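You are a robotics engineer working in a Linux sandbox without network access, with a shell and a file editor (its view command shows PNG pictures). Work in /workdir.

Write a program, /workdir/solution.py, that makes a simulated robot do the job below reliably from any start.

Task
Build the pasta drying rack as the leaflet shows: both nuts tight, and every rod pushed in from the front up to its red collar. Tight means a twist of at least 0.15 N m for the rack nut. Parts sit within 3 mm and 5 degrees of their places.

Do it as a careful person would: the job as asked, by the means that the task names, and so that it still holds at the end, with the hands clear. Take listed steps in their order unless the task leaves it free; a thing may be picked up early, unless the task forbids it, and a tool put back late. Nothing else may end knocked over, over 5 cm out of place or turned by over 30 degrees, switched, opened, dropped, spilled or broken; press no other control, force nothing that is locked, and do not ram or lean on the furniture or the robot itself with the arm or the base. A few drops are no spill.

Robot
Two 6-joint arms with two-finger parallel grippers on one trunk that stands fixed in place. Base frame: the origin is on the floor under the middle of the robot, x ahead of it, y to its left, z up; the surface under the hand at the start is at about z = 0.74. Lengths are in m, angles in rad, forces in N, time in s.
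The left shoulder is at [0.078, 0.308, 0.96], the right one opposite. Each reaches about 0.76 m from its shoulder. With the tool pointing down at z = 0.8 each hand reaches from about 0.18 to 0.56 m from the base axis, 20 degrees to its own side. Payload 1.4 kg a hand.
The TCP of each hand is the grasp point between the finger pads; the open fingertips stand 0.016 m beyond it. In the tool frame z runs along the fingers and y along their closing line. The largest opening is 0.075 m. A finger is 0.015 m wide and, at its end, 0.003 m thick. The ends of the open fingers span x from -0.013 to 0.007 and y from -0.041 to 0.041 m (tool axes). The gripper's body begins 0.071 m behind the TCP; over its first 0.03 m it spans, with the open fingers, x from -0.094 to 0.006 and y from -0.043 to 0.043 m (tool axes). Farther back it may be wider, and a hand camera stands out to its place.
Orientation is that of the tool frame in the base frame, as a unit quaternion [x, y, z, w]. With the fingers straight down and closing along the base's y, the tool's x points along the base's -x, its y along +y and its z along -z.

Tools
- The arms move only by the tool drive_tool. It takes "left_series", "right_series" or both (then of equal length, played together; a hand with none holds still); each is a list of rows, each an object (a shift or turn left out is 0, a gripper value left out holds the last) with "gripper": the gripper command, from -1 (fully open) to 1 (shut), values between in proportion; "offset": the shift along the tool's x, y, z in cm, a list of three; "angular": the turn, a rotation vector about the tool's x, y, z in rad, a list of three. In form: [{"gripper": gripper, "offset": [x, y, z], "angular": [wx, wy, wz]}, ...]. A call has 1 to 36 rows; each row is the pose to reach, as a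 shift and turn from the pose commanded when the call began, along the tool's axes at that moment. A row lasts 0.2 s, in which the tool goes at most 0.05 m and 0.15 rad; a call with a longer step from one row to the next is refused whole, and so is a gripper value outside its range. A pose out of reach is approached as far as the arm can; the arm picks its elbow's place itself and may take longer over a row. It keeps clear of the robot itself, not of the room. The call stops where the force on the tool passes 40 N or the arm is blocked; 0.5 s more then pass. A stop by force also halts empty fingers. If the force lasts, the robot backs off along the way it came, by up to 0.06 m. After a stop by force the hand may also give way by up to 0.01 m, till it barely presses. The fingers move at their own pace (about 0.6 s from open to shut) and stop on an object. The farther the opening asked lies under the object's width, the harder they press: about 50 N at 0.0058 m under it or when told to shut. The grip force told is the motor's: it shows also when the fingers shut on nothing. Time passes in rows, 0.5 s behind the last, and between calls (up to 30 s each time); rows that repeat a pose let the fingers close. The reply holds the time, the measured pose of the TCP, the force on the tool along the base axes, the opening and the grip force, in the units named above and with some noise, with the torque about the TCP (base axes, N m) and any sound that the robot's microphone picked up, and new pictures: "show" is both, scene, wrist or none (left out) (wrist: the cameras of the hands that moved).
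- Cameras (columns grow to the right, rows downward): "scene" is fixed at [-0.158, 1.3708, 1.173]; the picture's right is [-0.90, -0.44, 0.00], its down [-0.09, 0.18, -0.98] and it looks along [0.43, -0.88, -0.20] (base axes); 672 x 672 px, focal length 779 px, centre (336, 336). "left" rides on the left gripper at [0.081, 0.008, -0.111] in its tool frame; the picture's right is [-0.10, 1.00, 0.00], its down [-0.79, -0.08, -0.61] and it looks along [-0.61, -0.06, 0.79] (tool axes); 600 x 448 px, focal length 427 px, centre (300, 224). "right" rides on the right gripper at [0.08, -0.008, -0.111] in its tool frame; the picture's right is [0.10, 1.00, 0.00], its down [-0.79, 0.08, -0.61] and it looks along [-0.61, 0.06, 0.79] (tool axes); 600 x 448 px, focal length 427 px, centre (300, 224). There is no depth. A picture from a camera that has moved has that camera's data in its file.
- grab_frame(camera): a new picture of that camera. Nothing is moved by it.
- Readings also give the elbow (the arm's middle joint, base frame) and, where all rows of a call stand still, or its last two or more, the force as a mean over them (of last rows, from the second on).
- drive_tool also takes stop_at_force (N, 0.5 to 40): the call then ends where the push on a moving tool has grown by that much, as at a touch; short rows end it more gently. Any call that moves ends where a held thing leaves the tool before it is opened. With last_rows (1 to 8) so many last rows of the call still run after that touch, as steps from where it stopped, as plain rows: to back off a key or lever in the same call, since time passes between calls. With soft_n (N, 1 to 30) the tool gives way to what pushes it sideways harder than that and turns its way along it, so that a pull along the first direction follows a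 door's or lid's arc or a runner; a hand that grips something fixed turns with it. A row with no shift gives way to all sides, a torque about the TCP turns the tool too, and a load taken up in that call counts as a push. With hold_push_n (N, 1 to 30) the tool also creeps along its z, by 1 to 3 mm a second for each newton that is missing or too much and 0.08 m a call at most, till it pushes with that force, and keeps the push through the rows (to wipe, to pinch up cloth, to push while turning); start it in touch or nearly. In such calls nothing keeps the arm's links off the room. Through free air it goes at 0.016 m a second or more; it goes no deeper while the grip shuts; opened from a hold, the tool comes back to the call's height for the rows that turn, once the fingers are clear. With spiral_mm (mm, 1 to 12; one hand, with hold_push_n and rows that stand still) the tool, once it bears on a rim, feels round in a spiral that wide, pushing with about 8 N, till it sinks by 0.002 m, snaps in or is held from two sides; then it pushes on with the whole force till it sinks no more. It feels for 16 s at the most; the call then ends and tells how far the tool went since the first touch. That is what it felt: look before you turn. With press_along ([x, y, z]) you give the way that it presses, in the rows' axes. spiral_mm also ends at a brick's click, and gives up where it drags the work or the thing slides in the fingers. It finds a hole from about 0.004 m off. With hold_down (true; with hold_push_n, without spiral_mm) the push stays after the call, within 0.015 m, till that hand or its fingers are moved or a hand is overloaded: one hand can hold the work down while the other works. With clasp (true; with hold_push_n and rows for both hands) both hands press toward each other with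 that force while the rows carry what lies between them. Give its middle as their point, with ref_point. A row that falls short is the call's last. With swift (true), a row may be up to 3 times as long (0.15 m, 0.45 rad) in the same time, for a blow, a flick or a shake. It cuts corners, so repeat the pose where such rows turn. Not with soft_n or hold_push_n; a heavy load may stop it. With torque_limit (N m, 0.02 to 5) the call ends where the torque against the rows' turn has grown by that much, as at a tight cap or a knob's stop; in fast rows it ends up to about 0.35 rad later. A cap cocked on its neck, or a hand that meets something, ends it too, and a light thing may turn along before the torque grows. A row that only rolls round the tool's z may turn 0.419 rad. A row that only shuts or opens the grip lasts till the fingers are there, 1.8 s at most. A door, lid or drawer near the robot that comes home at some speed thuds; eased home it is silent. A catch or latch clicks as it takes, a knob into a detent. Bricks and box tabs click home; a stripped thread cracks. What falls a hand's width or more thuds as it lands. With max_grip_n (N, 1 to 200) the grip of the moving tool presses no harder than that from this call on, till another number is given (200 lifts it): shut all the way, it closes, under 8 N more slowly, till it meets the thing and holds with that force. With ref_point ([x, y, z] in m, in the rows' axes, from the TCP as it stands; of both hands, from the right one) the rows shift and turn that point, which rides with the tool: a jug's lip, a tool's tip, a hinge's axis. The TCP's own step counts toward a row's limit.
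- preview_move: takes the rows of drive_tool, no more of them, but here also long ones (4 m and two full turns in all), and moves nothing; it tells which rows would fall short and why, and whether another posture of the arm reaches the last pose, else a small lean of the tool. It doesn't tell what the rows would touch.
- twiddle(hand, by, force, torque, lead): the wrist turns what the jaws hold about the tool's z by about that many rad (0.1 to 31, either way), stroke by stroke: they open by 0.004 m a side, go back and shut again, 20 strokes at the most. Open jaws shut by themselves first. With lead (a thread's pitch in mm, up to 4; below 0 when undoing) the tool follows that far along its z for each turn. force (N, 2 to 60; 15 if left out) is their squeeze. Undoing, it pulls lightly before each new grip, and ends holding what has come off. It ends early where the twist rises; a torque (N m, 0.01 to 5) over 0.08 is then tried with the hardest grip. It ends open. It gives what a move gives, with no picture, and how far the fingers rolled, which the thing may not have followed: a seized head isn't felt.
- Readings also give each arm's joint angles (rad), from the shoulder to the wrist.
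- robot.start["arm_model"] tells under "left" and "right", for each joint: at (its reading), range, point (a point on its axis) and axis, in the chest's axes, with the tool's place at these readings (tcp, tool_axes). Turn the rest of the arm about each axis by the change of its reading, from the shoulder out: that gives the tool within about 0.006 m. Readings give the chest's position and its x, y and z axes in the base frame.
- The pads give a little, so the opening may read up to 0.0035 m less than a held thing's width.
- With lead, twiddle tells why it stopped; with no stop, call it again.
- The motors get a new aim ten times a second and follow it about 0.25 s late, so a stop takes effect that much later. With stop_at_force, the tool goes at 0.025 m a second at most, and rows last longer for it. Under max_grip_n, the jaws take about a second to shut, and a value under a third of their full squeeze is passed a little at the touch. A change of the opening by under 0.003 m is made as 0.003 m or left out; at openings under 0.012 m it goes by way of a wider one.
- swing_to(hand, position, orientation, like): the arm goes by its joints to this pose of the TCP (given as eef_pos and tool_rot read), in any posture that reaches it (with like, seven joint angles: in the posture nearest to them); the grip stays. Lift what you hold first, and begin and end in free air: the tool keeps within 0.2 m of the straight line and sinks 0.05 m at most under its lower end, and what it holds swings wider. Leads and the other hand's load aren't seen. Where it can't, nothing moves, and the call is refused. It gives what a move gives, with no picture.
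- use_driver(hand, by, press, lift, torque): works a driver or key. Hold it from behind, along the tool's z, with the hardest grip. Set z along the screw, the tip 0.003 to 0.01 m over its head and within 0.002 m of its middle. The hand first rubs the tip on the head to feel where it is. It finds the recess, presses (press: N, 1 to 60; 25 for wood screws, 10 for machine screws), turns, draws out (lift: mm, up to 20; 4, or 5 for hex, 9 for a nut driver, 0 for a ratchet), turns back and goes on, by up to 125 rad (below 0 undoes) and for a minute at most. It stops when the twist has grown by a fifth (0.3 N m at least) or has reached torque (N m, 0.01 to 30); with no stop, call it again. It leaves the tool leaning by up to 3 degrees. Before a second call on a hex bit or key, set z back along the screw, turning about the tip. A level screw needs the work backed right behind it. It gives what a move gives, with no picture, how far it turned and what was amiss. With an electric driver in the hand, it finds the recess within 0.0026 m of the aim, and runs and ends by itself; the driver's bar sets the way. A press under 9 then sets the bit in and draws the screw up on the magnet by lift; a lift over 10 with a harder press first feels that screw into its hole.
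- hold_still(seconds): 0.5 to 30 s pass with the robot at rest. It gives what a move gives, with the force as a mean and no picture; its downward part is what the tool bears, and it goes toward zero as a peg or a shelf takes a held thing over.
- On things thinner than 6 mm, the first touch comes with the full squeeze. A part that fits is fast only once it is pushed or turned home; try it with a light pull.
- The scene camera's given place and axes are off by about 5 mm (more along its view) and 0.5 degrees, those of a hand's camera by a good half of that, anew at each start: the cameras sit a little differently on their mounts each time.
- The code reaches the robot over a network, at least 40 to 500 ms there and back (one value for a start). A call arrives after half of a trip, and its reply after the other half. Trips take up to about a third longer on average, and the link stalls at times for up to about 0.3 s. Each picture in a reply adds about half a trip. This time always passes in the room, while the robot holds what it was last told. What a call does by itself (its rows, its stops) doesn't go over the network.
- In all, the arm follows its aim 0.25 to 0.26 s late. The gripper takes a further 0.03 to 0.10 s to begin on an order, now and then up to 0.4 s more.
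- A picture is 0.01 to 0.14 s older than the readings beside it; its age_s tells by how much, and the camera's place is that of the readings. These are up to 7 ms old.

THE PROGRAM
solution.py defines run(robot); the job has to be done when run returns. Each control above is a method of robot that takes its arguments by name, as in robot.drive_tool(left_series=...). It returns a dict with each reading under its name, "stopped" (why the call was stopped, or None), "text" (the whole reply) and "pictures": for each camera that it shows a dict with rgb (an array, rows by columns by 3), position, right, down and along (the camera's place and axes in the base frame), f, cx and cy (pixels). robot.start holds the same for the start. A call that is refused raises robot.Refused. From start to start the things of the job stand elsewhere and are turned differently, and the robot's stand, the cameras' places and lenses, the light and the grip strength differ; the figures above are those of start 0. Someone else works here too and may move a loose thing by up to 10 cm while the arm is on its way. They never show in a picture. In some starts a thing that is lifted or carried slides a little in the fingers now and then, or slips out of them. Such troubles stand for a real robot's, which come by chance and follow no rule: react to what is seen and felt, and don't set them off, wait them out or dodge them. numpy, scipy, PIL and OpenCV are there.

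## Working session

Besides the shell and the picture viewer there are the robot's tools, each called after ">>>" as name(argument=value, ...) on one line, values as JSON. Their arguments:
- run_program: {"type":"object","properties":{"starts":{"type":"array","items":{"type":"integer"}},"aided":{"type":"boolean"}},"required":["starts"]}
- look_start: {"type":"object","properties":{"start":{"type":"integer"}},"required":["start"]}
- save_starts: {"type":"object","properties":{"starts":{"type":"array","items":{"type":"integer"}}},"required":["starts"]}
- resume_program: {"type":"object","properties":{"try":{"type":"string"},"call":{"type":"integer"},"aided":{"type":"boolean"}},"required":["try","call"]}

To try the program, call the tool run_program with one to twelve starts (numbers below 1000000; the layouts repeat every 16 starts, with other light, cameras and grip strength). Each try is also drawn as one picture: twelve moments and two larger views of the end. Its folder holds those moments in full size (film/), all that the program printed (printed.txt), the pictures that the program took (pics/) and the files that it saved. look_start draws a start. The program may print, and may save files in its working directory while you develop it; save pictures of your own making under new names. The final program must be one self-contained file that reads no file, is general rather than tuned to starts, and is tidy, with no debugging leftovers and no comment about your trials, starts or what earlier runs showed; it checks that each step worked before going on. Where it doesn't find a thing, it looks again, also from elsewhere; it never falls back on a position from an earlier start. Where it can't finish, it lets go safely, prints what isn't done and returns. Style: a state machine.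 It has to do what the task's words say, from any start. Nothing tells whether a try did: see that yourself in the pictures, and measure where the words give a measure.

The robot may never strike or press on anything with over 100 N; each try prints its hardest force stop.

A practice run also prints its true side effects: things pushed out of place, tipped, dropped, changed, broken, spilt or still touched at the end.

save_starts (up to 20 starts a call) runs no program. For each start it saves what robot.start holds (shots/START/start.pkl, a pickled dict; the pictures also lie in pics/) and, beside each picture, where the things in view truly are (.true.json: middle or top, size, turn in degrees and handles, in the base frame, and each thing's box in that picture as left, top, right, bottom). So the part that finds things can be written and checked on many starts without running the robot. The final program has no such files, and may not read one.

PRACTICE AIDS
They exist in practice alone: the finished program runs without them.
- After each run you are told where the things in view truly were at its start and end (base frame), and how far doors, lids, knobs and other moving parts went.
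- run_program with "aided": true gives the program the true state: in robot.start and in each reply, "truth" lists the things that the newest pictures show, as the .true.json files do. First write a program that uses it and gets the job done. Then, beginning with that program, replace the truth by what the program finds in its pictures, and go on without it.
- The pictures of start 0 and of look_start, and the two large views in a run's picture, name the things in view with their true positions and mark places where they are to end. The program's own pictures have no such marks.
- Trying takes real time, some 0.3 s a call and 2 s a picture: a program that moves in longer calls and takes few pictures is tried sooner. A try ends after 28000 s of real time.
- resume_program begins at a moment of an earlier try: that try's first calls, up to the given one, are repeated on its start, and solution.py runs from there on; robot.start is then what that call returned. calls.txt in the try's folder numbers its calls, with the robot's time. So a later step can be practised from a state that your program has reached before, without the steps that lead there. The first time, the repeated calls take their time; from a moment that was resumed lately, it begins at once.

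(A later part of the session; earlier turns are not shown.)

View /tmp/m.png

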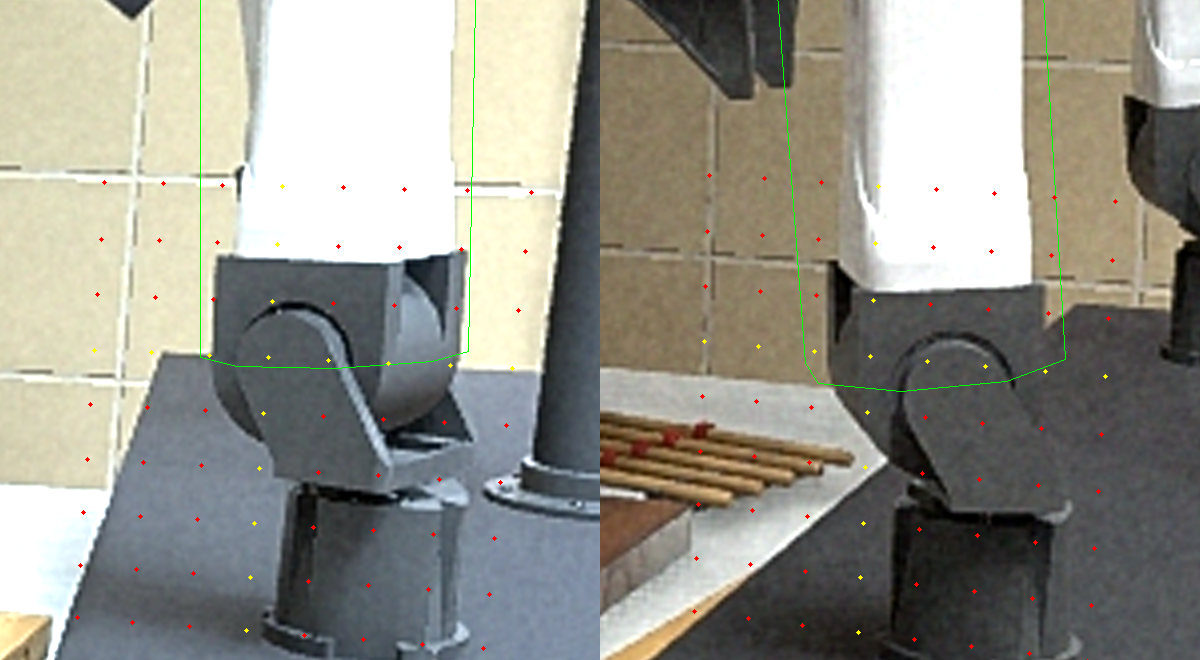

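```bash
cd /workdir; wc -l src/*.py; cat dev/build.sh; cat src/10_base.py src/30_arm.py
```

```text
  140 src/10_base.py
  236 src/20_vision.py
  301 src/30_arm.py
  281 src/40_world.py
  152 src/50_space.py
  394 src/60_skills.py
  277 src/70_job.py
 1781 total
#!/bin/bash
# build.sh final | dev [extra files]
cd /workdir
if [ "$1" = final ]; then cat src/*.py > solution.py; else shift; cat src/*.py dev/devwrap.py "$@" > solution.py; fi
python3 -m py_compile solution.py && wc -l solution.py
"""Builds the pasta drying rack: two posts, the beam, two nuts, nine rods.

The arms' readings are off by degrees, so the program keeps one Kalman filter over the errors of the
arms and cameras and the poses of all parts. Every picture updates it by fitting the parts' outlines.
Motions are planned in the filter's frame, in which the table top is level. A state machine (class
Job) takes the leaflet's steps in order and checks each one before it goes on.
"""
import itertools
from collections import namedtuple

import cv2
import numpy as np
from scipy.spatial import ConvexHull
from scipy.spatial.transform import Rotation

SIDES = ("left", "right")
EX, EY, EZ = np.eye(3)
DEG = np.pi / 180

# Sizes of the parts (m).
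TABLE = 0.74
BASE_SIZE = np.array([0.43, 0.11, 0.028])
BEAM_SIZE = np.array([0.41, 0.03, 0.024])
REST_SIZE = np.array([0.26, 0.056, 0.026])
HALF_SPAN, SOCKET = 0.186, 0.0193
POST_SIDE, POST_LENGTH = 0.026, 0.19
TENON_SIDE, TENON_LENGTH = 0.0185, 0.018
STUD_RADIUS, STUD_LENGTH = 0.003, 0.036
STUD_FREE = STUD_LENGTH - BEAM_SIZE[2]
NUT_RADIUS, NUT_HEIGHT, THREAD, PITCH = 0.0137, 0.02, 0.0062, 0.001
ROD_RADIUS, ROD_HALF, ROD_LEVEL = 0.005, 0.12, TABLE + 0.019
COLLAR_RADIUS, COLLAR_BACK, COLLAR_FRONT = 0.008, -0.021, -0.015
HOLES = 0.038 * np.arange(-4, 5)
HOLE_WIDTH, BORE_WIDTH, CHAMFER = 0.0106, 0.007, 0.0018
MAX_OPENING = 0.075
MASS = {"post": 0.1, "beam": 0.18, "nut": 0.01, "rod": 0.015}


class Setback(Exception):
    """A step did not work."""


# ---------------------------------------------------------------- geometry

def turn(vector):
    return cv2.Rodrigues(np.array(vector, float).reshape(3, 1))[0]


def rotvec(matrix):
    return Rotation.from_matrix(matrix).as_rotvec()


def pose(position=(0, 0, 0), rotation=None):
    result = np.eye(4)
    result[:3, 3] = position
    if rotation is not None:
        result[:3, :3] = rotation
    return result


def nudge(six):
    return pose(six[:3], turn(six[3:]))


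def inverse(frame):
    return pose(-frame[:3, :3].T @ frame[:3, 3], frame[:3, :3].T)


def apply(frame, points):
    return np.asarray(points) @ frame[:3, :3].T + frame[:3, 3]


def shifted(frame, shift):
    return pose(frame[:3, 3] + shift, frame[:3, :3])


def turned(frame, vector, pivot):
    rotation = turn(vector)
    return pose(pivot - rotation @ pivot, rotation) @ frame


def difference(goal, frame):
    """Shift and rotation vector, in world axes, that take frame to goal."""
    return np.r_[goal[:3, 3] - frame[:3, 3], rotvec(goal[:3, :3] @ frame[:3, :3].T)]


def cross(a, b):
    a, b = np.asarray(a), np.asarray(b)
    return a[..., [1, 2, 0]] * b[..., [2, 0, 1]] - a[..., [2, 0, 1]] * b[..., [1, 2, 0]]


def adjoint(frame):
    """Maps a small motion in the frame's own axes to a twist about the world's origin."""
    result = np.zeros((6, 6))
    result[:3, :3] = result[3:, 3:] = frame[:3, :3]
    result[:3, 3:] = cross(frame[:3, 3], frame[:3, :3].T).T
    return result


def norm(vector):
    return float(np.linalg.norm(vector))


def unit(vector):
    return np.asarray(vector) / (np.linalg.norm(vector, axis=-1, keepdims=True) + 1e-12)


def heading(vector):
    return float(np.arctan2(vector[1], vector[0]))


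def wrap(angle, period=2 * np.pi):
    return (angle + period / 2) % period - period / 2


def ramp(value, zero, one):
    return np.clip((value - zero) / (one - zero), 0, 1)


def flat(x, y, z, yaw):
    return pose((x, y, z), turn(yaw * EZ))


def hand_axes(yaw, pitch, roll=0.0):
    """Fingers down and closing along y, then leant forward by pitch and swung round by yaw."""
    return turn(yaw * EZ) @ turn(-pitch * EY) @ np.diag([-1.0, 1, -1]) @ turn(roll * EZ)


def corners(low, high):
    return np.array(list(itertools.product(*zip(low, high))), float)


def prism(start, end, radius):
    axis = unit(np.subtract(end, start))
    side = unit(cross(axis, np.eye(3)[np.argmin(np.abs(axis))]))
    angles = np.arange(8)[:, None] * np.pi / 4
    ring = radius * (np.cos(angles) * side + np.sin(angles) * cross(axis, side))
    return np.vstack([ring + start, ring + end])


# ---------------------------------------------------------------- arms

class Hull:
    def __init__(self, points):
        hull = ConvexHull(points)
        self.points = np.array(points, float)[hull.vertices]
        self.planes = np.unique(hull.equations.round(5), axis=0)
        self.centre = self.points.mean(0)
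        pairs = {tuple(sorted(pair)) for face in hull.simplices for pair in itertools.combinations(face, 2)}
        skin = np.vstack([np.linspace(points[a], points[b], int(norm(points[a] - points[b]) / 0.025) + 2)
                          for a, b in pairs])
        self.skin = skin[np.unique((skin / 0.02).round(), axis=0, return_index=True)[1]]
        self.radius = np.linalg.norm(self.points - self.centre, axis=1).max()

    def distance(self, points):
        near = points[((points - self.centre) ** 2).sum(1) < (self.radius + 0.04) ** 2]
        return (near @ self.planes[:, :3].T + self.planes[:, 3]).max(1).min() if len(near) else 0.04


def finger_hulls(sign):
    def section(z, front, thick):
        return corners((front, 0, z), (0.007, sign * thick, z))
    return [Hull(np.vstack([section(0.016, -0.013, 0.003), section(-0.012, -0.03, 0.009)])),
            Hull(np.vstack([section(-0.012, -0.03, 0.009), section(-0.055, -0.094, 0.027)])),
            Hull(corners((-0.094, -sign * 0.045, -0.072), (0.007, sign * 0.026, -0.058)))]


class Arm:
    """Kinematics, error model and motion of one arm.

    The errors are: shift (3) and tilt (2) of the mount, joint offsets (6), sag of joints 2 to 5 (4),
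    play of joint 1 (1), slop that changes as the joints move (6), and the camera's seat (6)."""
    ERROR_MEAN = np.r_[0.005, 0, 0, 0, -0.018, np.zeros(6), 0.0006, 0.0006, 0.006, 0.01, 0.0025, np.zeros(12)]
    ERROR_SPREAD = np.r_[0.01, 0.005, 0.005, 0.008, 0.012, 0.015, 0.02, 0.02, 0.04, 0.04, 0.03,
                         0.0004, 0.0004, 0.002, 0.004, 0.0007,
                         0.001, 0.0008, 0.0008, 0.0015, 0.0015, 0.0015, 0.002, 0.002, 0.004, [0.005] * 3]
    SLOP = slice(16, 22)
    FRICTION = np.array([0.005, 0.009, 0.009, 0.007, 0.0055, 0.0065])
    BACKLASH = np.array([0, 0.006, 0, 0.002, 0.0013, 0])
    STIFFNESS = np.array([80, 80, 80, 10, 10, 10])
    FINGERS = {sign: finger_hulls(sign) for sign in (-1, 1)}

    def __init__(self, robot, side, errors):
        self.robot, self.side, self.errors, self.partner = robot, side, errors, None
        self.sign = 1 if side == "left" else -1
        start = robot.start
        model = start["arm_model"][side]
        chest = pose(start["chest position"], np.array(start["chest axes"]).T)
        self.live = [i for i, axis in enumerate(model["axis"]) if any(axis)]
        self.rest, self.limits = np.array(model["at"])[self.live], np.array(model["range"])[self.live]
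        self.points = apply(chest, model["point"])[self.live]
        self.axes = unit(np.array(model["axis"])[self.live] @ chest[:3, :3].T)
        self.tool_rest = chest @ pose(model["tcp"], Rotation.from_matrix(np.array(model["tool_axes"]).T).as_matrix())
        self.seat = inverse(self.tool_rest) @ camera_pose(start["pictures"][side])
        self.wrist = self.points[4] + self.axes[4] * ((self.points[5] - self.points[4]) @ self.axes[4])
        point, out = self.points, unit(self.points[4] - self.tool_rest[:3, 3]) @ self.axes[4]
        forearm = point[3] - point[2]
        outward = cross(self.axes[2], unit(forearm))
        knuckle = point[2] + 0.06 * forearm + 0.058 * outward * np.sign(outward @ (point[2] - point[1]))
        self.link_hulls = [(1, Hull(prism(point[1], point[2], 0.045))),
                           (2, Hull(np.vstack([prism(knuckle, point[3], 0.037), prism(point[2], knuckle, 0.042)]))),
                           (3, Hull(prism(point[3], point[4], 0.04))),
                           (3, Hull(prism(point[4], point[4] + 0.055 * np.sign(out) * self.axes[4], 0.036)))]
        self.hand_hulls = [Hull(corners((-0.094, -0.045, -0.101), (0.007, 0.045, -0.071))),
                           Hull(prism((-0.044, 0, -0.1), (-0.044, 0, -0.205), 0.036))]
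        self.camera_hull = Hull(np.vstack([apply(self.seat, corners((-0.016, -0.016, -0.03), (0.016, 0.016, 0))),
                                           prism((-0.02, 0, -0.115), (-0.02, 0, -0.13), 0.008)]))
        self.joints = self.command = self.rest.copy()
        self.play, self.load, self.travel = 0.0, 0.0, np.zeros(6)
        self.grip, self.engaged = None, False
        self.read(start)

    def chain(self, joints):
        """Motions of the links from the rest posture, with the joints' points and axes."""
        links, frame = np.empty((6, 4, 4)), np.eye(4)
        for i in range(6):
            frame = links[i] = frame @ turned(np.eye(4), self.axes[i] * (joints[i] - self.rest[i]), self.points[i])
        rotations = links[:, :3, :3]
        return (links, np.einsum("nij,nj->ni", rotations, self.points) + links[:, :3, 3],
                np.einsum("nij,nj->ni", rotations, self.axes))

    def nominal(self, joints):
        links, points, axes = self.chain(joints)
        return links[5] @ self.tool_rest, points, axes

    def weight_torques(self, joints):
        tool, points, axes = self.nominal(joints)
        places = np.array([points[1], (points[1] + points[2]) / 2, (points[2] + points[3]) / 2, points[4], points[5],
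                           apply(tool, (-0.04, 0, -0.085)), tool[:3, 3]])
        weights = 9.81 * np.array([0, 1.3, 1.0, 0.45, 0.4, 0.7, self.load])
        beyond = np.cumsum(weights[::-1])[::-1][:6, None]
        moments = np.cumsum((places * weights[:, None])[::-1], 0)[::-1][:6] - beyond * points
        return (cross(moments, -EZ) * axes).sum(1)

    def true_chain(self, joints, play=None):
        errors = self.errors
        torques = self.weight_torques(joints)
        angles = joints + errors[5:11] + errors[self.SLOP] + self.BACKLASH * np.tanh(torques / 0.03)
        angles[1:5] += errors[11:15] * torques[1:5]
        angles[0] -= errors[15] * (self.play if play is None else play)
        mount = shifted(turned(np.eye(4), np.r_[errors[3:5], 0], self.points[0]), errors[:3])
        links, points, axes = self.chain(angles)
        return mount @ links, apply(mount, points), axes @ mount[:3, :3].T

    def true(self, joints, play=None):
        links, points, axes = self.true_chain(joints, play)
        return links[5] @ self.tool_rest, points, axes

    def tool(self):
        return self.true(self.joints)[0]

    def camera_seat(self):
        return self.seat @ nudge(self.errors[22:])

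    def sensitivity(self, joints, play):
        """The tool's twist for a change in each error."""
        _, points, axes = self.true(joints, play)
        screws = np.hstack([cross(points, axes), axes]).T
        return np.hstack([adjoint(pose(self.points[0]))[:, :5], screws,
                          (screws * self.weight_torques(joints))[:, 1:5], -play * screws[:, :1], screws,
                          np.zeros((6, 6))])

    def jacobian(self, joints, point=None):
        tool, points, axes = self.true(joints)
        return np.hstack([cross(axes, (tool[:3, 3] if point is None else point) - points), axes]).T

    def give(self, joints, force, point=None, twist=0.0):
        """How far the commands have to lead the joints for the tool to exert a force, and a twist about the vertical."""
        return self.jacobian(joints, point).T @ np.r_[force, twist * EZ] / self.STIFFNESS

    def guess(self, goal):
        """The posture of the faultless arm for a tool pose, in closed form; None if it is far out of reach."""
        def angle(axis, old, new):
            return np.arctan2(axis @ cross(old, new), old @ new - (axis @ old) * (axis @ new))

        points, axes, normal = self.points, self.axes, self.axes[1]
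        motion = goal @ inverse(self.tool_rest)
        swing = angle(axes[0], self.wrist - points[0], apply(motion, self.wrist) - points[0])
        motion = turned(motion, -swing * axes[0], points[0])
        roller = motion[:3, :3] @ axes[5]
        pitch = angle(normal, cross(normal, axes[5]), cross(normal, roller))
        pitched = turn(pitch * normal)
        span = apply(motion, self.wrist) - pitched @ (self.wrist - points[3]) - points[1]
        upper, lower, span = (way - normal * (way @ normal) for way in (points[2] - points[1], points[3] - points[2], span))
        cosine = (span @ span - upper @ upper - lower @ lower) / (2 * norm(upper) * norm(lower))
        if abs(cosine) > 1.03:
            return None
        bent = angle(normal, upper, lower)
        elbow = np.sign(bent) * np.arccos(np.clip(cosine, -0.99, 0.99)) - bent
        shoulder = angle(normal, upper + turn(elbow * normal) @ lower, span)
        yaw = angle(axes[4], axes[5], pitched.T @ roller)
        roll = angle(axes[5], axes[4], (pitched @ turn(yaw * axes[4])).T @ motion[:3, :3] @ axes[4])
        changes = np.array([swing, shoulder, elbow, pitch - shoulder - elbow, yaw, roll])
        changes[1:4] *= np.sign(axes[1:4] @ normal)
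        middle = self.limits.mean(1)
        joints = middle + wrap(self.rest + changes - middle)
        return joints if (np.abs(joints - middle) < self.limits[:, 1] - middle + 0.08).all() else None

    def solve(self, goal, seed=None, model=None, margin=0.04):
        """Joint readings at which the tool is at goal, or None."""
        model = model or (lambda joints: self.true(joints, 0))
        seed = self.guess(goal) if seed is None else seed
        if seed is None:
            return None
        joints, scale = np.array(seed, float), np.array([1, 1, 1, 0.25, 0.25, 0.25])
        last = np.inf
        for count in range(30):
            tool, points, axes = model(joints)
            miss = difference(goal, tool) * scale
            if norm(miss) < 3e-5:
                return joints
            if count > 7 and norm(miss) > 0.9 * last:
                break
            last = norm(miss)
            slopes = np.hstack([cross(axes, tool[:3, 3] - points), axes]) * scale
            step = np.linalg.solve(slopes @ slopes.T + (1e-6 + 0.02 * last ** 2) * np.eye(6), slopes @ miss)
            joints = np.clip(joints + step / max(1, np.abs(step).max() / 0.5),
                             self.limits[:, 0] + margin, self.limits[:, 1] - margin)
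        return None

    def line(self, goals, seed=None, step=0.02):
        """Joints along straight pieces through the goals, from seed on; None if one is out of reach."""
        path = [self.joints if seed is None else seed]
        frame = self.true(path[0], 0)[0]
        for goal in goals:
            change = difference(goal, frame)
            count = max(1, int(np.ceil(max(norm(change[:3]) / step, norm(change[3:]) / (5 * step)))))
            for share in np.arange(1, count + 1) / count:
                joints = self.solve(pose(frame[:3, 3] + share * change[:3], turn(share * change[3:]) @ frame[:3, :3]),
                                    path[-1], margin=0.015)
                if joints is None or np.abs(joints - path[-1]).max() > 0.5:
                    return None
                path.append(joints)
            frame = goal
        return path[1:]

    def hand(self, tool, opening):
        """(frame, hull) of the fingers and the hand."""
        return ([(tool @ pose(sign * opening / 2 * EY), hull) for sign in (-1, 1) for hull in self.FINGERS[sign]]
                + [(tool, hull) for hull in self.hand_hulls])

    def hulls(self, joints=None, opening=None):
        """(frame, hull) of the fingers, the hand, the links and, last, the camera."""
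        links = self.true_chain(self.joints if joints is None else joints)[0]
        tool = links[5] @ self.tool_rest
        return (self.hand(tool, self.opening if opening is None else opening)
                + [(links[i], hull) for i, hull in self.link_hulls] + [(tool, self.camera_hull)])

    def hand_gap(self, other_tool, opening):
        """The distance to the other hand at a pose in this tool's axes, with both open that far."""
        own, other = (arm.hand(tool, opening) + [(tool, arm.camera_hull)]
                      for arm, tool in ((self, np.eye(4)), (self.partner, other_tool)))
        cloud = np.vstack([apply(frame, hull.skin) for frame, hull in other])
        return min(hull.distance(apply(inverse(frame), cloud)) for frame, hull in own)

    def read(self, reply):
        joints = np.array(reply[self.side + "_joint angles"])[self.live]
        tool, points, axes = self.nominal(joints)
        joints += np.linalg.pinv(cross(axes, tool[:3, 3] - points).T) @ (reply[self.side + "_eef_pos"] - tool[:3, 3])
        self.note(joints)
        self.opening = reply[self.side + "_grip_width"]
        self.force = np.array(reply[self.side + "_ft_force"])
        self.torque = np.array(reply[self.side + "_ft_torque"])

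    def note(self, joints):
        self.play = float(np.clip(self.play + (joints[0] - self.joints[0]) / 0.003, -1, 1))
        self.travel += np.maximum(np.abs(joints - self.joints) - 0.0005, 0)
        self.joints = joints

    def drive(self, path, opening=None, pace=1.0, push=0.0, **options):
        """Follows a joint path at an eased pace, leading each joint by its friction and exerting a push."""
        path = np.vstack([self.joints, path])
        tools = [self.nominal(joints)[0] for joints in path]
        rows = [max(norm(change[:3]) / 0.03, norm(change[3:]) / 0.1, np.abs(b - a).max() / 0.11) + 1e-9
                for change, a, b in zip(map(difference, tools[1:], tools), path[1:], path)]
        marks = np.r_[0, np.cumsum(rows)] / pace
        count = int(np.ceil(marks[-1] + (1.2 if marks[-1] > 0.5 else 0)))
        speeds = np.minimum(1, np.minimum(np.arange(1, count + 1), np.arange(count, 0, -1)) * 0.45)
        times = np.cumsum(speeds) / speeds.sum() * marks[-1]
        aims = np.stack([np.interp(times, marks, column) for column in path.T], 1)
        weight = 9.81 * self.load * EZ + push
        ahead, commands = np.clip(self.command - self.joints - self.give(self.joints, weight), -self.FRICTION, self.FRICTION), []
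        for before, aim in zip(np.vstack([self.joints, aims]), aims):
            share = np.clip(np.abs(aim - before) / 0.002, 0, 1)
            ahead = (1 - share) * ahead + share * np.sign(aim - before) * self.FRICTION
            commands.append(aim + ahead + self.give(aim, weight))
        for aim in aims[:-1]:
            self.note(aim)
        return self.send(commands + commands[-1:], opening, **options)

    def send(self, commands, opening=None, **options):
        """Sends joint commands as rows of drive_tool."""
        steps = []
        for old, new in zip([self.command] + commands, commands):
            change = difference(self.nominal(new)[0], self.nominal(old)[0])
            steps += list(np.linspace(old, new, int(max(norm(change[:3]) / 0.045, norm(change[3:]) / 0.135)) + 2)[1:])
        for first in range(0, len(steps), 36):
            origin = inverse(self.nominal(self.command)[0])
            rows = []
            for joints in steps[first:first + 36]:
                step = origin @ self.nominal(joints)[0]
                rows.append({"offset": (100 * step[:3, 3]).tolist(), "angular": rotvec(step[:3, :3]).tolist()})
                if opening is not None:
                    rows[-1]["gripper"] = float(np.clip(1 - 2 * opening / MAX_OPENING, -1, 1))
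            reply = self.robot.drive_tool(**{self.side + "_series": rows}, **options)
            self.command = np.array(joints)
            self.read(reply)
            self.partner.read(reply)
            if reply["stopped"]:
                self.command = self.joints.copy()
                break
        return reply

    def lean(self, joints, force, point=None, rows=3, twist=0.0):
        """Aims at a posture while exerting a force at a point."""
        way = np.clip((joints - self.joints) / 0.004, -1, 1)
        command = (joints + 0.7 * way * self.FRICTION + self.give(joints, force, point, twist)
                   + self.give(joints, 9.81 * self.load * EZ))
        rows = max(rows, int(np.abs(command - self.command).max() / 0.06) + 1)
        return self.send(list(np.linspace(self.command, command, rows + 1)[1:]))

    def set_fingers(self, opening, force=200):
        self.send([self.command] * 3, opening, max_grip_n=force)
        return self.opening

    def settle(self, goal, point=None, close=0.0008, square=0.012, tries=6):
        """Creeps up on a goal against the joints' friction; point is where the miss is measured."""
        point = goal[:3, 3] if point is None else point
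        lever = apply(inverse(goal), point)
        sag = self.give(self.joints, 9.81 * self.load * EZ)
        for count in range(tries + 1):
            tool = self.tool()
            miss = np.r_[point - apply(tool, lever), difference(goal, tool)[3:]]
            if (norm(miss[:3]) < close and norm(miss[3:]) < square) or count == tries:
                return norm(miss[:3])
            step = np.linalg.lstsq(self.jacobian(self.joints, point), miss, rcond=0.01)[0]
            way, ahead = np.sign(step), self.command - self.joints - sag
            ahead = np.where(ahead * way > 0.5 * self.FRICTION, ahead, 0.6 * way * self.FRICTION)
            self.send([np.where(np.abs(step) > 0.0005, self.joints + step + ahead + sag, self.command)] * 2)
```

```bash
cd /workdir; cat src/40_world.py src/50_space.py
```

```text
# ---------------------------------------------------------------- the filter

class Part:
    """frame is relative to parent: None (the world), an arm's tool or another part."""

    def __init__(self, kind, block):
        self.kind, self.block, self.shapes = kind, block, shapes_of(kind)
        self.solids = [shape for shape in self.shapes if shape.half is not None]
        self.cloud = np.vstack([np.zeros(3)] + [apply(shape.frame, shape.cloud()) for shape in self.solids])
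        self.parent = self.frame = None
        self.expected = self.matched = 0
        self.placed = False

    def share(self):
        """How much of the outline that the last picture should have shown was found."""
        return self.matched / (self.expected + 4)


class World:
    """One Kalman filter over the errors of arms and cameras and the poses of the parts."""
    COUNTS = {"base": 1, "beam": 1, "rest": 1, "post": 2, "nut": 2, "rod": len(HOLES), "fingers": 1}

    def __init__(self, robot):
        self.robot = robot
        size = len(Arm.ERROR_MEAN)
        self.blocks = {"left": slice(0, size), "right": slice(size, 2 * size), "scene": slice(2 * size, 2 * size + 6)}
        kinds = [kind for kind, count in self.COUNTS.items() for _ in range(count)]
        self.parts = [Part(kind, slice(2 * size + 6 * i, 2 * size + 6 * i + 6)) for i, kind in enumerate(kinds, 1)]
        self.state = np.r_[Arm.ERROR_MEAN, Arm.ERROR_MEAN, np.zeros(6 + 6 * len(kinds))]
        self.cover = np.diag(np.r_[Arm.ERROR_SPREAD, Arm.ERROR_SPREAD, 0.006, 0.006, 0.012, [0.01] * 3,
                                   np.full(6 * len(kinds), 0.01)] ** 2)
        self.arms = {side: Arm(robot, side, self.state[self.blocks[side]]) for side in SIDES}
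        for side, other in (SIDES, SIDES[::-1]):
            self.arms[side].partner = self.arms[other]
        self.first_belief = self.state.copy(), self.cover.copy()
        self.casts = {camera: Picture(camera, data).colour_cast() for camera, data in robot.start["pictures"].items()}

    def all(self, kind):
        return [part for part in self.parts if part.kind == kind]

    def known(self):
        return [part for part in self.parts if part.frame is not None]

    def where(self, thing):
        if thing is None:
            return np.eye(4)
        if isinstance(thing, Arm):
            return thing.tool()
        return self.where(thing.parent) @ thing.frame @ nudge(self.state[thing.block])

    def sensitivity(self, thing):
        """The thing's twist for a change in each entry of the state."""
        if isinstance(thing, Part):
            result = self.sensitivity(thing.parent)
            result[:, thing.block] = adjoint(self.where(thing))
            return result
        result = np.zeros((6, len(self.state)))
        if thing is not None:
            result[:, self.blocks[thing.side]] = thing.sensitivity(thing.joints, thing.play)
        return result

    def doubt(self, thing, other, point):
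        """Standard deviations (world axes) of the place and turn of thing, at a point, against other."""
        slopes = adjoint(pose(-np.asarray(point))) @ (self.sensitivity(thing) - self.sensitivity(other))
        return np.sqrt(np.diag(slopes @ self.cover @ slopes.T))

    def put(self, part, frame, spread, parent=None):
        """Starts a part afresh at a world pose, with standard deviations along and about the world's axes."""
        part.parent, part.frame = parent, inverse(self.where(parent)) @ frame
        self.cover[part.block] = self.cover[:, part.block] = 0
        self.loosen(part, np.maximum(spread, 2e-5))

    def loosen(self, part, spread, about=None):
        """Adds to a part's doubt, along and about the axes of a frame; left out, the world's axes at the part."""
        frame = self.where(part)
        axes = adjoint(inverse(frame) @ (pose(frame[:3, 3]) if about is None else about)) * spread
        self.cover[part.block, part.block] += axes @ axes.T

    def relabel(self, part, symmetry):
        """Describes the part by another of its symmetric poses."""
        axes = np.kron(np.eye(2), symmetry[:3, :3].T)
        part.frame = part.frame @ symmetry
        self.cover[part.block] = axes @ self.cover[part.block]
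        self.cover[:, part.block] = self.cover[:, part.block] @ axes.T

    def forget(self, part):
        for child in self.known():
            if child.parent is part:
                self.forget(child)
        part.parent, part.frame, part.placed = None, None, False

    def age(self):
        """Slop is forgotten as the joints move."""
        for side, arm in self.arms.items():
            index = np.arange(len(self.state))[self.blocks[side]][Arm.SLOP]
            keep = np.exp(-arm.travel / 0.15)
            self.state[index] *= keep
            self.cover[index] *= keep[:, None]
            self.cover[:, index] *= keep
            self.cover[index, index] += (1 - keep ** 2) * Arm.ERROR_SPREAD[Arm.SLOP] ** 2
            arm.travel[:] = 0

    def locate(self, picture):
        """Sets the picture's camera pose from the state and returns its sensitivity."""
        arm, block = self.arms.get(picture.camera), self.blocks[picture.camera]
        result = np.zeros((6, len(self.state)))
        if arm:
            picture.frame = arm.true(*picture.posture)[0] @ arm.camera_seat()
            result[:, block] = arm.sensitivity(*picture.posture)
        else:
            picture.frame = picture.told @ nudge(self.state[block])
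        result[:, block.stop - 6:block.stop] = adjoint(picture.frame)
        return result

    def grab(self, camera):
        picture = Picture(camera, self.robot.grab_frame(camera=camera)["pictures"][camera], self.casts[camera])
        arm = self.arms.get(camera)
        if arm:
            joints = arm.solve(picture.told @ inverse(arm.seat), arm.joints, arm.nominal, margin=-0.1)
            arm.note(arm.joints if joints is None else joints)
            picture.posture = arm.joints, arm.play
        self.age()
        self.locate(picture)
        self.mask(picture)
        return picture

    def mask(self, picture):
        hulls = [apply(solid.frame, corners(-solid.half, solid.half)) for solid in ROBOT_STAND]
        for side, arm in self.arms.items():
            pieces = arm.hulls()
            hulls += [apply(frame, hull.points) for frame, hull in (pieces[:7] if side == picture.camera else pieces)]
        picture.mask_out(hulls)

    def look(self, camera):
        picture = self.grab(camera)
        self.update(picture)
        return picture

    def edge_points(self, picture, part, frames):
        """For each of the part's shapes: pixels, depths, normals and twist slopes of its visible outline."""
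        eye, to_camera = picture.frame[:3, 3], inverse(picture.frame)
        for shape in part.shapes:
            frame = frames[part] @ shape.frame
            pieces = shape.outline(apply(inverse(frame), eye)) if shape.kind else []
            if not pieces:
                continue
            points, along, out = (np.vstack(column) for column in zip(*pieces))
            points, along, out = apply(frame, points), along @ frame[:3, :3].T, out @ frame[:3, :3].T
            seen = apply(to_camera, points)
            keep = picture.is_free(picture.project(seen), seen[:, 2])
            for other, other_frame in frames.items():
                for solid in other.solids if keep.any() and self.may_hide(other_frame, other, eye, points) else ():
                    if solid is not shape and (shape.outer or other is not part):
                        local = inverse(other_frame @ solid.frame)
                        keep &= ~solid.hides(apply(local, eye), apply(local, points))
            if keep.any():
                points, seen = points[keep], seen[keep]
                plane = cross(points - eye, along[keep])
                plane *= np.sign((plane * out[keep]).sum(1))[:, None]
                size = np.linalg.norm((plane @ picture.frame[:3, :2]), axis=1, keepdims=True) + 1e-12
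                slope = plane / size * picture.focal / seen[:, 2:]
                yield (picture.project(seen), seen[:, 2], plane @ picture.frame[:3, :2] / size, shape,
                       np.hstack([slope, cross(points, slope)]))

    @staticmethod
    def may_hide(frame, part, eye, points):
        rays = unit(points - eye)
        way = frame[:3, 3] - eye
        return (way @ way - (rays @ way) ** 2).min() < (part.cloud ** 2).sum(1).max() * 1.1

    def fit(self, pictures, parts, cover, live, prior=None, widest=60, worth=1.0):
        """Moves the state so that the outlines fit the pictures, narrowing the search as it firms up.

        The cameras of live pictures move with the state. Returns the new covariance."""
        prior, weight = self.state.copy() if prior is None else prior, np.linalg.inv(cover)
        narrowing, system, finished = 1.0, weight, False
        while not finished:
            cameras = [self.locate(picture) if live else 0 for picture in pictures]
            frames = {part: self.where(part) for part in self.known()}
            found = []
            for part, (picture, camera) in itertools.product(parts, zip(pictures, cameras)):
                edges = list(self.edge_points(picture, part, frames))
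                if not edges:
                    continue
                relative = self.sensitivity(part) - camera
                slopes = np.vstack([edge[4] for edge in edges])
                blur = np.sqrt(((slopes @ (relative @ cover @ relative.T)) * slopes).sum(1))
                reach = np.maximum(3, narrowing * np.clip(3 * blur, 4, widest))
                pieces = np.split(reach, np.cumsum([len(edge[0]) for edge in edges])[:-1])
                offsets, scores = (np.vstack(column) for column in zip(*(
                    picture.find_edges(*edge[:4], piece) for edge, piece in zip(edges, pieces))))
                found.append((part, reach, relative, slopes, offsets, scores))
            finished = all(entry[1].max() <= 3 for entry in found)
            step = np.zeros(len(prior))
            for share in np.geomspace(0.6, 0.22, 5):
                system, pull = weight.copy(), weight @ (prior - self.state)
                for part in parts:
                    part.expected = part.matched = 0
                for part, reach, relative, slopes, offsets, scores in found:
                    width, rows = np.maximum(0.8, share * reach), np.arange(len(slopes))
                    misses = offsets - (slopes @ (relative @ step))[:, None]
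                    trust = scores / (1 + (misses / width[:, None]) ** 2) ** 2
                    best = trust.argmax(1)
                    part.expected += len(rows)
                    part.matched += int(((scores > 0.2) & (np.abs(misses) < 1.5)).any(1).sum())
                    weighted = slopes.T * trust[rows, best] / np.maximum(1, width) ** 2 / (1 + len(rows) / 60)
                    system += relative.T @ (weighted @ slopes) @ relative
                    pull += relative.T @ (weighted @ offsets[rows, best])
                step = np.linalg.solve(system, pull)
            self.state += step
            narrowing *= 0.6
        cover = np.linalg.inv(weight + worth * (system - weight))
        return (cover + cover.T) / 2

    def update(self, picture):
        """Takes in a new picture. If it fits badly, a much less certain arm is tried as well."""
        parts, prior, results = self.known(), self.state.copy(), []
        for slack in (0, 0.012):
            self.state[:], cover = prior, self.cover.copy()
            if picture.camera in self.arms:
                index = np.arange(len(prior))[self.blocks[picture.camera]][Arm.SLOP]
                cover[index, index] += slack ** 2
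            cover = self.fit([picture], parts, cover, True)
            counts = np.array([(part.matched, part.expected) for part in parts]).reshape(-1, 2)
            results.append((counts[:, 0].sum() * (0.9 if slack else 1), self.state.copy(), cover, counts))
            if counts[:, 0].sum() >= 0.75 * counts[:, 1].sum() or picture.camera not in self.arms:
                break
        _, self.state[:], self.cover, counts = max(results, key=lambda result: result[0])
        for part, count in zip(parts, counts):
            part.matched, part.expected = count
        self.absorb()
        self.locate(picture)

    def fit_seat(self, arm, pictures):
        """Corrects the seat of a hand's camera by where the open fingers show in its pictures."""
        fingers, picture = self.all("fingers")[0], self.grab(arm.side)
        picture.image = np.max([picture.image] + [other.image for other in pictures], 0)
        picture.mask_out([])
        self.put(fingers, arm.tool(), [0.0004] * 3 + [0.003] * 3, arm)
        self.cover = self.fit([picture], [fingers], self.cover, True, widest=25)
        dbg('seat', arm.side, mm(arm.errors[22:]), fingers.matched, fingers.expected)
        self.state[fingers.block] = 0
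        self.forget(fingers)
        self.first_belief = self.state.copy(), self.cover.copy()

    def calibrate(self, pictures, widest):
        """Fits the arms, the cameras and the parts on the table to all pictures at once, from the first belief on."""
        prior, self.cover = self.first_belief[0], self.first_belief[1].copy()
        for part in self.known():
            self.put(part, self.where(part), [0.03, 0.03, 0.0002, 0.001, 0.001, 0.1])
        self.cover = self.fit(pictures, self.known(), self.cover, True, prior, widest, 0.1)
        self.absorb()
        for picture in pictures:
            self.locate(picture)

    def recover(self, picture, part):
        """Seeks a part that fits badly farther off, and moves it there if it then fits well."""
        frame, cover, counts = part.frame, self.cover.copy(), (part.matched, part.expected)
        before, held = part.share(), isinstance(part.parent, Arm)
        for size in (0.003, 0.008):
            spread = size * np.array([1, 1, 1, 15, 15, 15] if held else [1, 1, 0, 0, 0, 10])
            self.put(part, self.where(part), spread, part.parent)
            self.cover = self.fit([picture], [part], self.cover, False)
            self.absorb()
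            if part.share() > max(0.5, before + 0.2) and part.matched > counts[0]:
                dbg('recovered', part.kind, mm((inverse(frame) @ part.frame)[:3, 3]), dg(rotvec((inverse(frame) @ part.frame)[:3, :3])), before, part.share())
                self.loosen(part, np.minimum(spread, [0.001] * 3 + [0.01] * 3))
                return
            part.frame, self.cover, (part.matched, part.expected) = frame, cover.copy(), counts

    def absorb(self):
        for part in self.known():
            part.frame = part.frame @ nudge(self.state[part.block])
            self.state[part.block] = 0

    def trial(self, part, frame, spread, pictures):
        """Puts a part at a guessed pose and fits it alone. Returns the share of its outline that is found."""
        self.put(part, frame, spread)
        self.fit(pictures, [part], self.cover, False)
        self.absorb()
        return part.share()
# ---------------------------------------------------------------- free space

class Space:
    """What an arm, with whatever it carries, has to keep clear of."""

    def __init__(self, world, arm, ignore=(), carried=None, opening=None, partner_at=None):
        self.arm, self.opening = arm, opening
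        if carried is None:
            carried = [(part, part.frame) for part in world.known() if part.parent is arm]
        self.carried = carried
        self.locals = np.array([inverse(solid.frame) for solid in ROBOT_STAND])
        self.halves = np.array([solid.half for solid in ROBOT_STAND])
        self.cloud = STAND_CLOUD
        self.partner_hulls = arm.partner.hulls(partner_at)
        self.partner_cloud = np.vstack([apply(frame, hull.skin) for frame, hull in self.partner_hulls])
        for part in world.known():
            if part not in ignore and part not in dict(carried):
                moves = part.parent is arm.partner and partner_at is not None
                self.add(part, self.partner_hulls[-1][0] @ part.frame if moves else world.where(part))

    def add(self, part, frame):
        self.locals = np.vstack([self.locals, [inverse(frame @ solid.frame) for solid in part.solids]])
        self.halves = np.vstack([self.halves, [solid.half for solid in part.solids]])
        self.cloud = np.vstack([self.cloud, apply(frame, part.cloud)])

    def gap_of(self, points):
        local = points @ self.locals[:, :3, :3].transpose(0, 2, 1) + self.locals[:, None, :3, 3]
        return min((np.abs(local) - self.halves[:, None]).max(2).min(), points[:, 2].min() - TABLE)

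    def in_sight(self, eye, target):
        ray = np.linspace(eye, target + 0.035 * unit(eye - target), 40)
        return self.gap_of(ray) > 0.004 and all(hull.distance(apply(inverse(frame), ray)) > 0.008
                                                for frame, hull in self.partner_hulls)

    def partner_gap(self, postures):
        return min(hull.distance(apply(inverse(frame), self.partner_cloud))
                   for joints in postures for frame, hull in self.arm.hulls(joints, self.opening))

    def gap(self, joints):
        """The least distance between the arm or its load and anything else."""
        hulls = self.arm.hulls(joints, self.opening)
        gaps = [self.gap_of(np.vstack([apply(frame, hull.points) for frame, hull in hulls[:8] + hulls[9:]]))]
        for frame, hull in hulls:
            local = inverse(frame)
            gaps += [hull.distance(apply(local, self.cloud)), hull.distance(apply(local, self.partner_cloud)) - 0.01]
        gaps.append(hulls[8][1].distance(apply(inverse(hulls[8][0]) @ hulls[-1][0], hulls[-1][1].points)))
        for part, grip in self.carried:
            frame = hulls[-1][0] @ grip
            points = apply(frame, part.cloud)
            gaps.append(self.gap_of(points))
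            gaps += [hull.distance(apply(inverse(link), points)) for link, hull in hulls[8:10]]
            for solid in part.solids:
                local = inverse(frame @ solid.frame)
                gaps += [solid.distance(apply(local, self.cloud)).min(),
                         solid.distance(apply(local, self.partner_cloud)).min() - 0.01]
        return min(gaps)

    def straight(self, start, end, margin):
        count = int(np.abs(end - start).max() / 0.04) + 2
        path = np.linspace(start, end, count)
        order = sorted(range(1, count), key=lambda i: -(i & -i))
        return list(path[1:]) if all(self.gap(path[i]) > margin for i in order) else None

    def route(self, end, margin=0.015):
        """A joint path from the arm's place to end, by way of other postures if need be, or None."""
        arm, start = self.arm, self.arm.joints
        margin = min(margin, 0.8 * self.gap(start) - 0.001, 0.8 * self.gap(end) - 0.001)
        path = self.straight(start, end, margin)
        if path or self.gap(end) < -0.003:
            return path if self.gap(end) >= -0.003 else None
        random = np.random.default_rng(0)
        trees = [[(start, [])], [(end, [])]]
        for count in range(600):
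            grown, other = trees[count % 2], trees[1 - count % 2]
            joints, way = grown[random.integers(len(grown)) if count > 40 else 0]
            shift = random.normal(0, 0.04, 3) + [-0.03, 0, 0.04]
            step = np.linalg.lstsq(arm.jacobian(joints), np.r_[shift, random.normal(0, 0.1, 3)], rcond=0.05)[0]
            via = np.clip(joints + step * min(1, 0.6 / np.abs(step).max()), *(arm.limits + [0.04, -0.04]).T)
            leg = self.gap(via) > margin and self.straight(joints, via, margin)
            if not leg:
                continue
            grown.append((via, way + leg))
            goal, back = min(other, key=lambda node: norm(node[0] - via) + 0.02 * len(node[1]))
            bridge = self.straight(via, goal, margin)
            if bridge:
                path = [grown[0][0]] + way + leg + bridge[:-1] + back[::-1] + [other[0][0]]
                return (path if count % 2 == 0 else path[::-1])[1:]
        return None


# ---------------------------------------------------------------- finding things

class Map:
    """What several pictures agree on, seen from above."""
    CELL, LOW, SHAPE = 0.0025, np.array([0.12, -0.7]), (280, 600)

    def __init__(self, pictures):
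        self.pictures = pictures
        self.cells = np.moveaxis(np.indices(self.SHAPE), 0, -1) * self.CELL + self.LOW
        self.layers = {}

    def evidence(self, kind, height):
        """From -1 (no picture shows the material there) to nearly 1 (many do)."""
        if (kind, height) not in self.layers:
            points = np.dstack([self.cells, np.full(self.SHAPE, height)])
            total, count = -0.3, 0.3
            for picture in self.pictures:
                seen = apply(inverse(picture.frame), points)
                pixels = picture.project(seen)
                share = picture.is_free(pixels, seen[..., 2]) * (0.6 if picture.camera == "scene" else 1)
                total = total + share * (2 * picture.sample(pixels, likeness(picture.image, kind)) - 1)
                count = count + share
            self.layers[kind, height] = (total / count).astype(np.float32)
        return self.layers[kind, height]

    def views(self, places):
        """How many of the hands' pictures show these places on the table."""
        count = np.zeros(len(places))
        for picture, corner in itertools.product(self.pictures, corners((-0.04, -0.04, TABLE), (0.04, 0.04, TABLE))):
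            seen = apply(inverse(picture.frame), np.c_[places, np.zeros(len(places))] + corner)
            count += picture.is_free(picture.project(seen), seen[:, 2]) * (seen[:, 2] < 0.55) / 8
        return count

    def read(self, layer, places):
        cells = ((places - self.LOW) / self.CELL)[..., ::-1].astype(np.float32)
        return cv2.remap(layer, cells.reshape(len(cells), -1, 2), None, cv2.INTER_LINEAR).reshape(places.shape[:-1])

    def spots(self, layer, radius, least):
        """The middles of small patches, best first."""
        smooth = cv2.GaussianBlur(layer, (0, 0), radius / self.CELL / 2)
        peaks = (smooth >= cv2.dilate(smooth, np.ones((11, 11), np.uint8))) & (smooth > least)
        return self.cells[peaks][np.argsort(-smooth[peaks])][:20]

    def bar(self, layer, length, width, places=None, ahead=0.0):
        """Score, place and yaw of the best fitting rectangle; its middle lies ahead of the place."""
        if places is None:
            places = self.cells[::2, ::2][cv2.blur(layer, (3, 3))[::2, ::2] > 0]
        if not len(places):
            return -1.0, None, None
        along = np.linspace(-0.47, 0.47, 16) * length
        inside = [(x, y * width) for x in along for y in (-0.35, 0, 0.35)]
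        around = [(x, y * (width / 2 + 0.011)) for x in along for y in (-1, 1)]
        around += [(x * (length / 2 + out), y * width) for x in (-1, 1) for out in (0.008, 0.018) for y in (-0.3, 0.3)]
        offsets, best = np.array(inside + around) + [ahead, 0], (-1.0, None, None)
        for yaw in np.arange(0, 360 if ahead else 180, 2) * DEG:
            values = self.read(layer, places[:30000, None] + offsets @ turn(yaw * EZ)[:2, :2].T)
            scores = values[:, :len(inside)].mean(1) - values[:, len(inside):].mean(1)
            if scores.max() > best[0]:
                best = float(scores.max()), places[scores.argmax()], yaw
        return best
```

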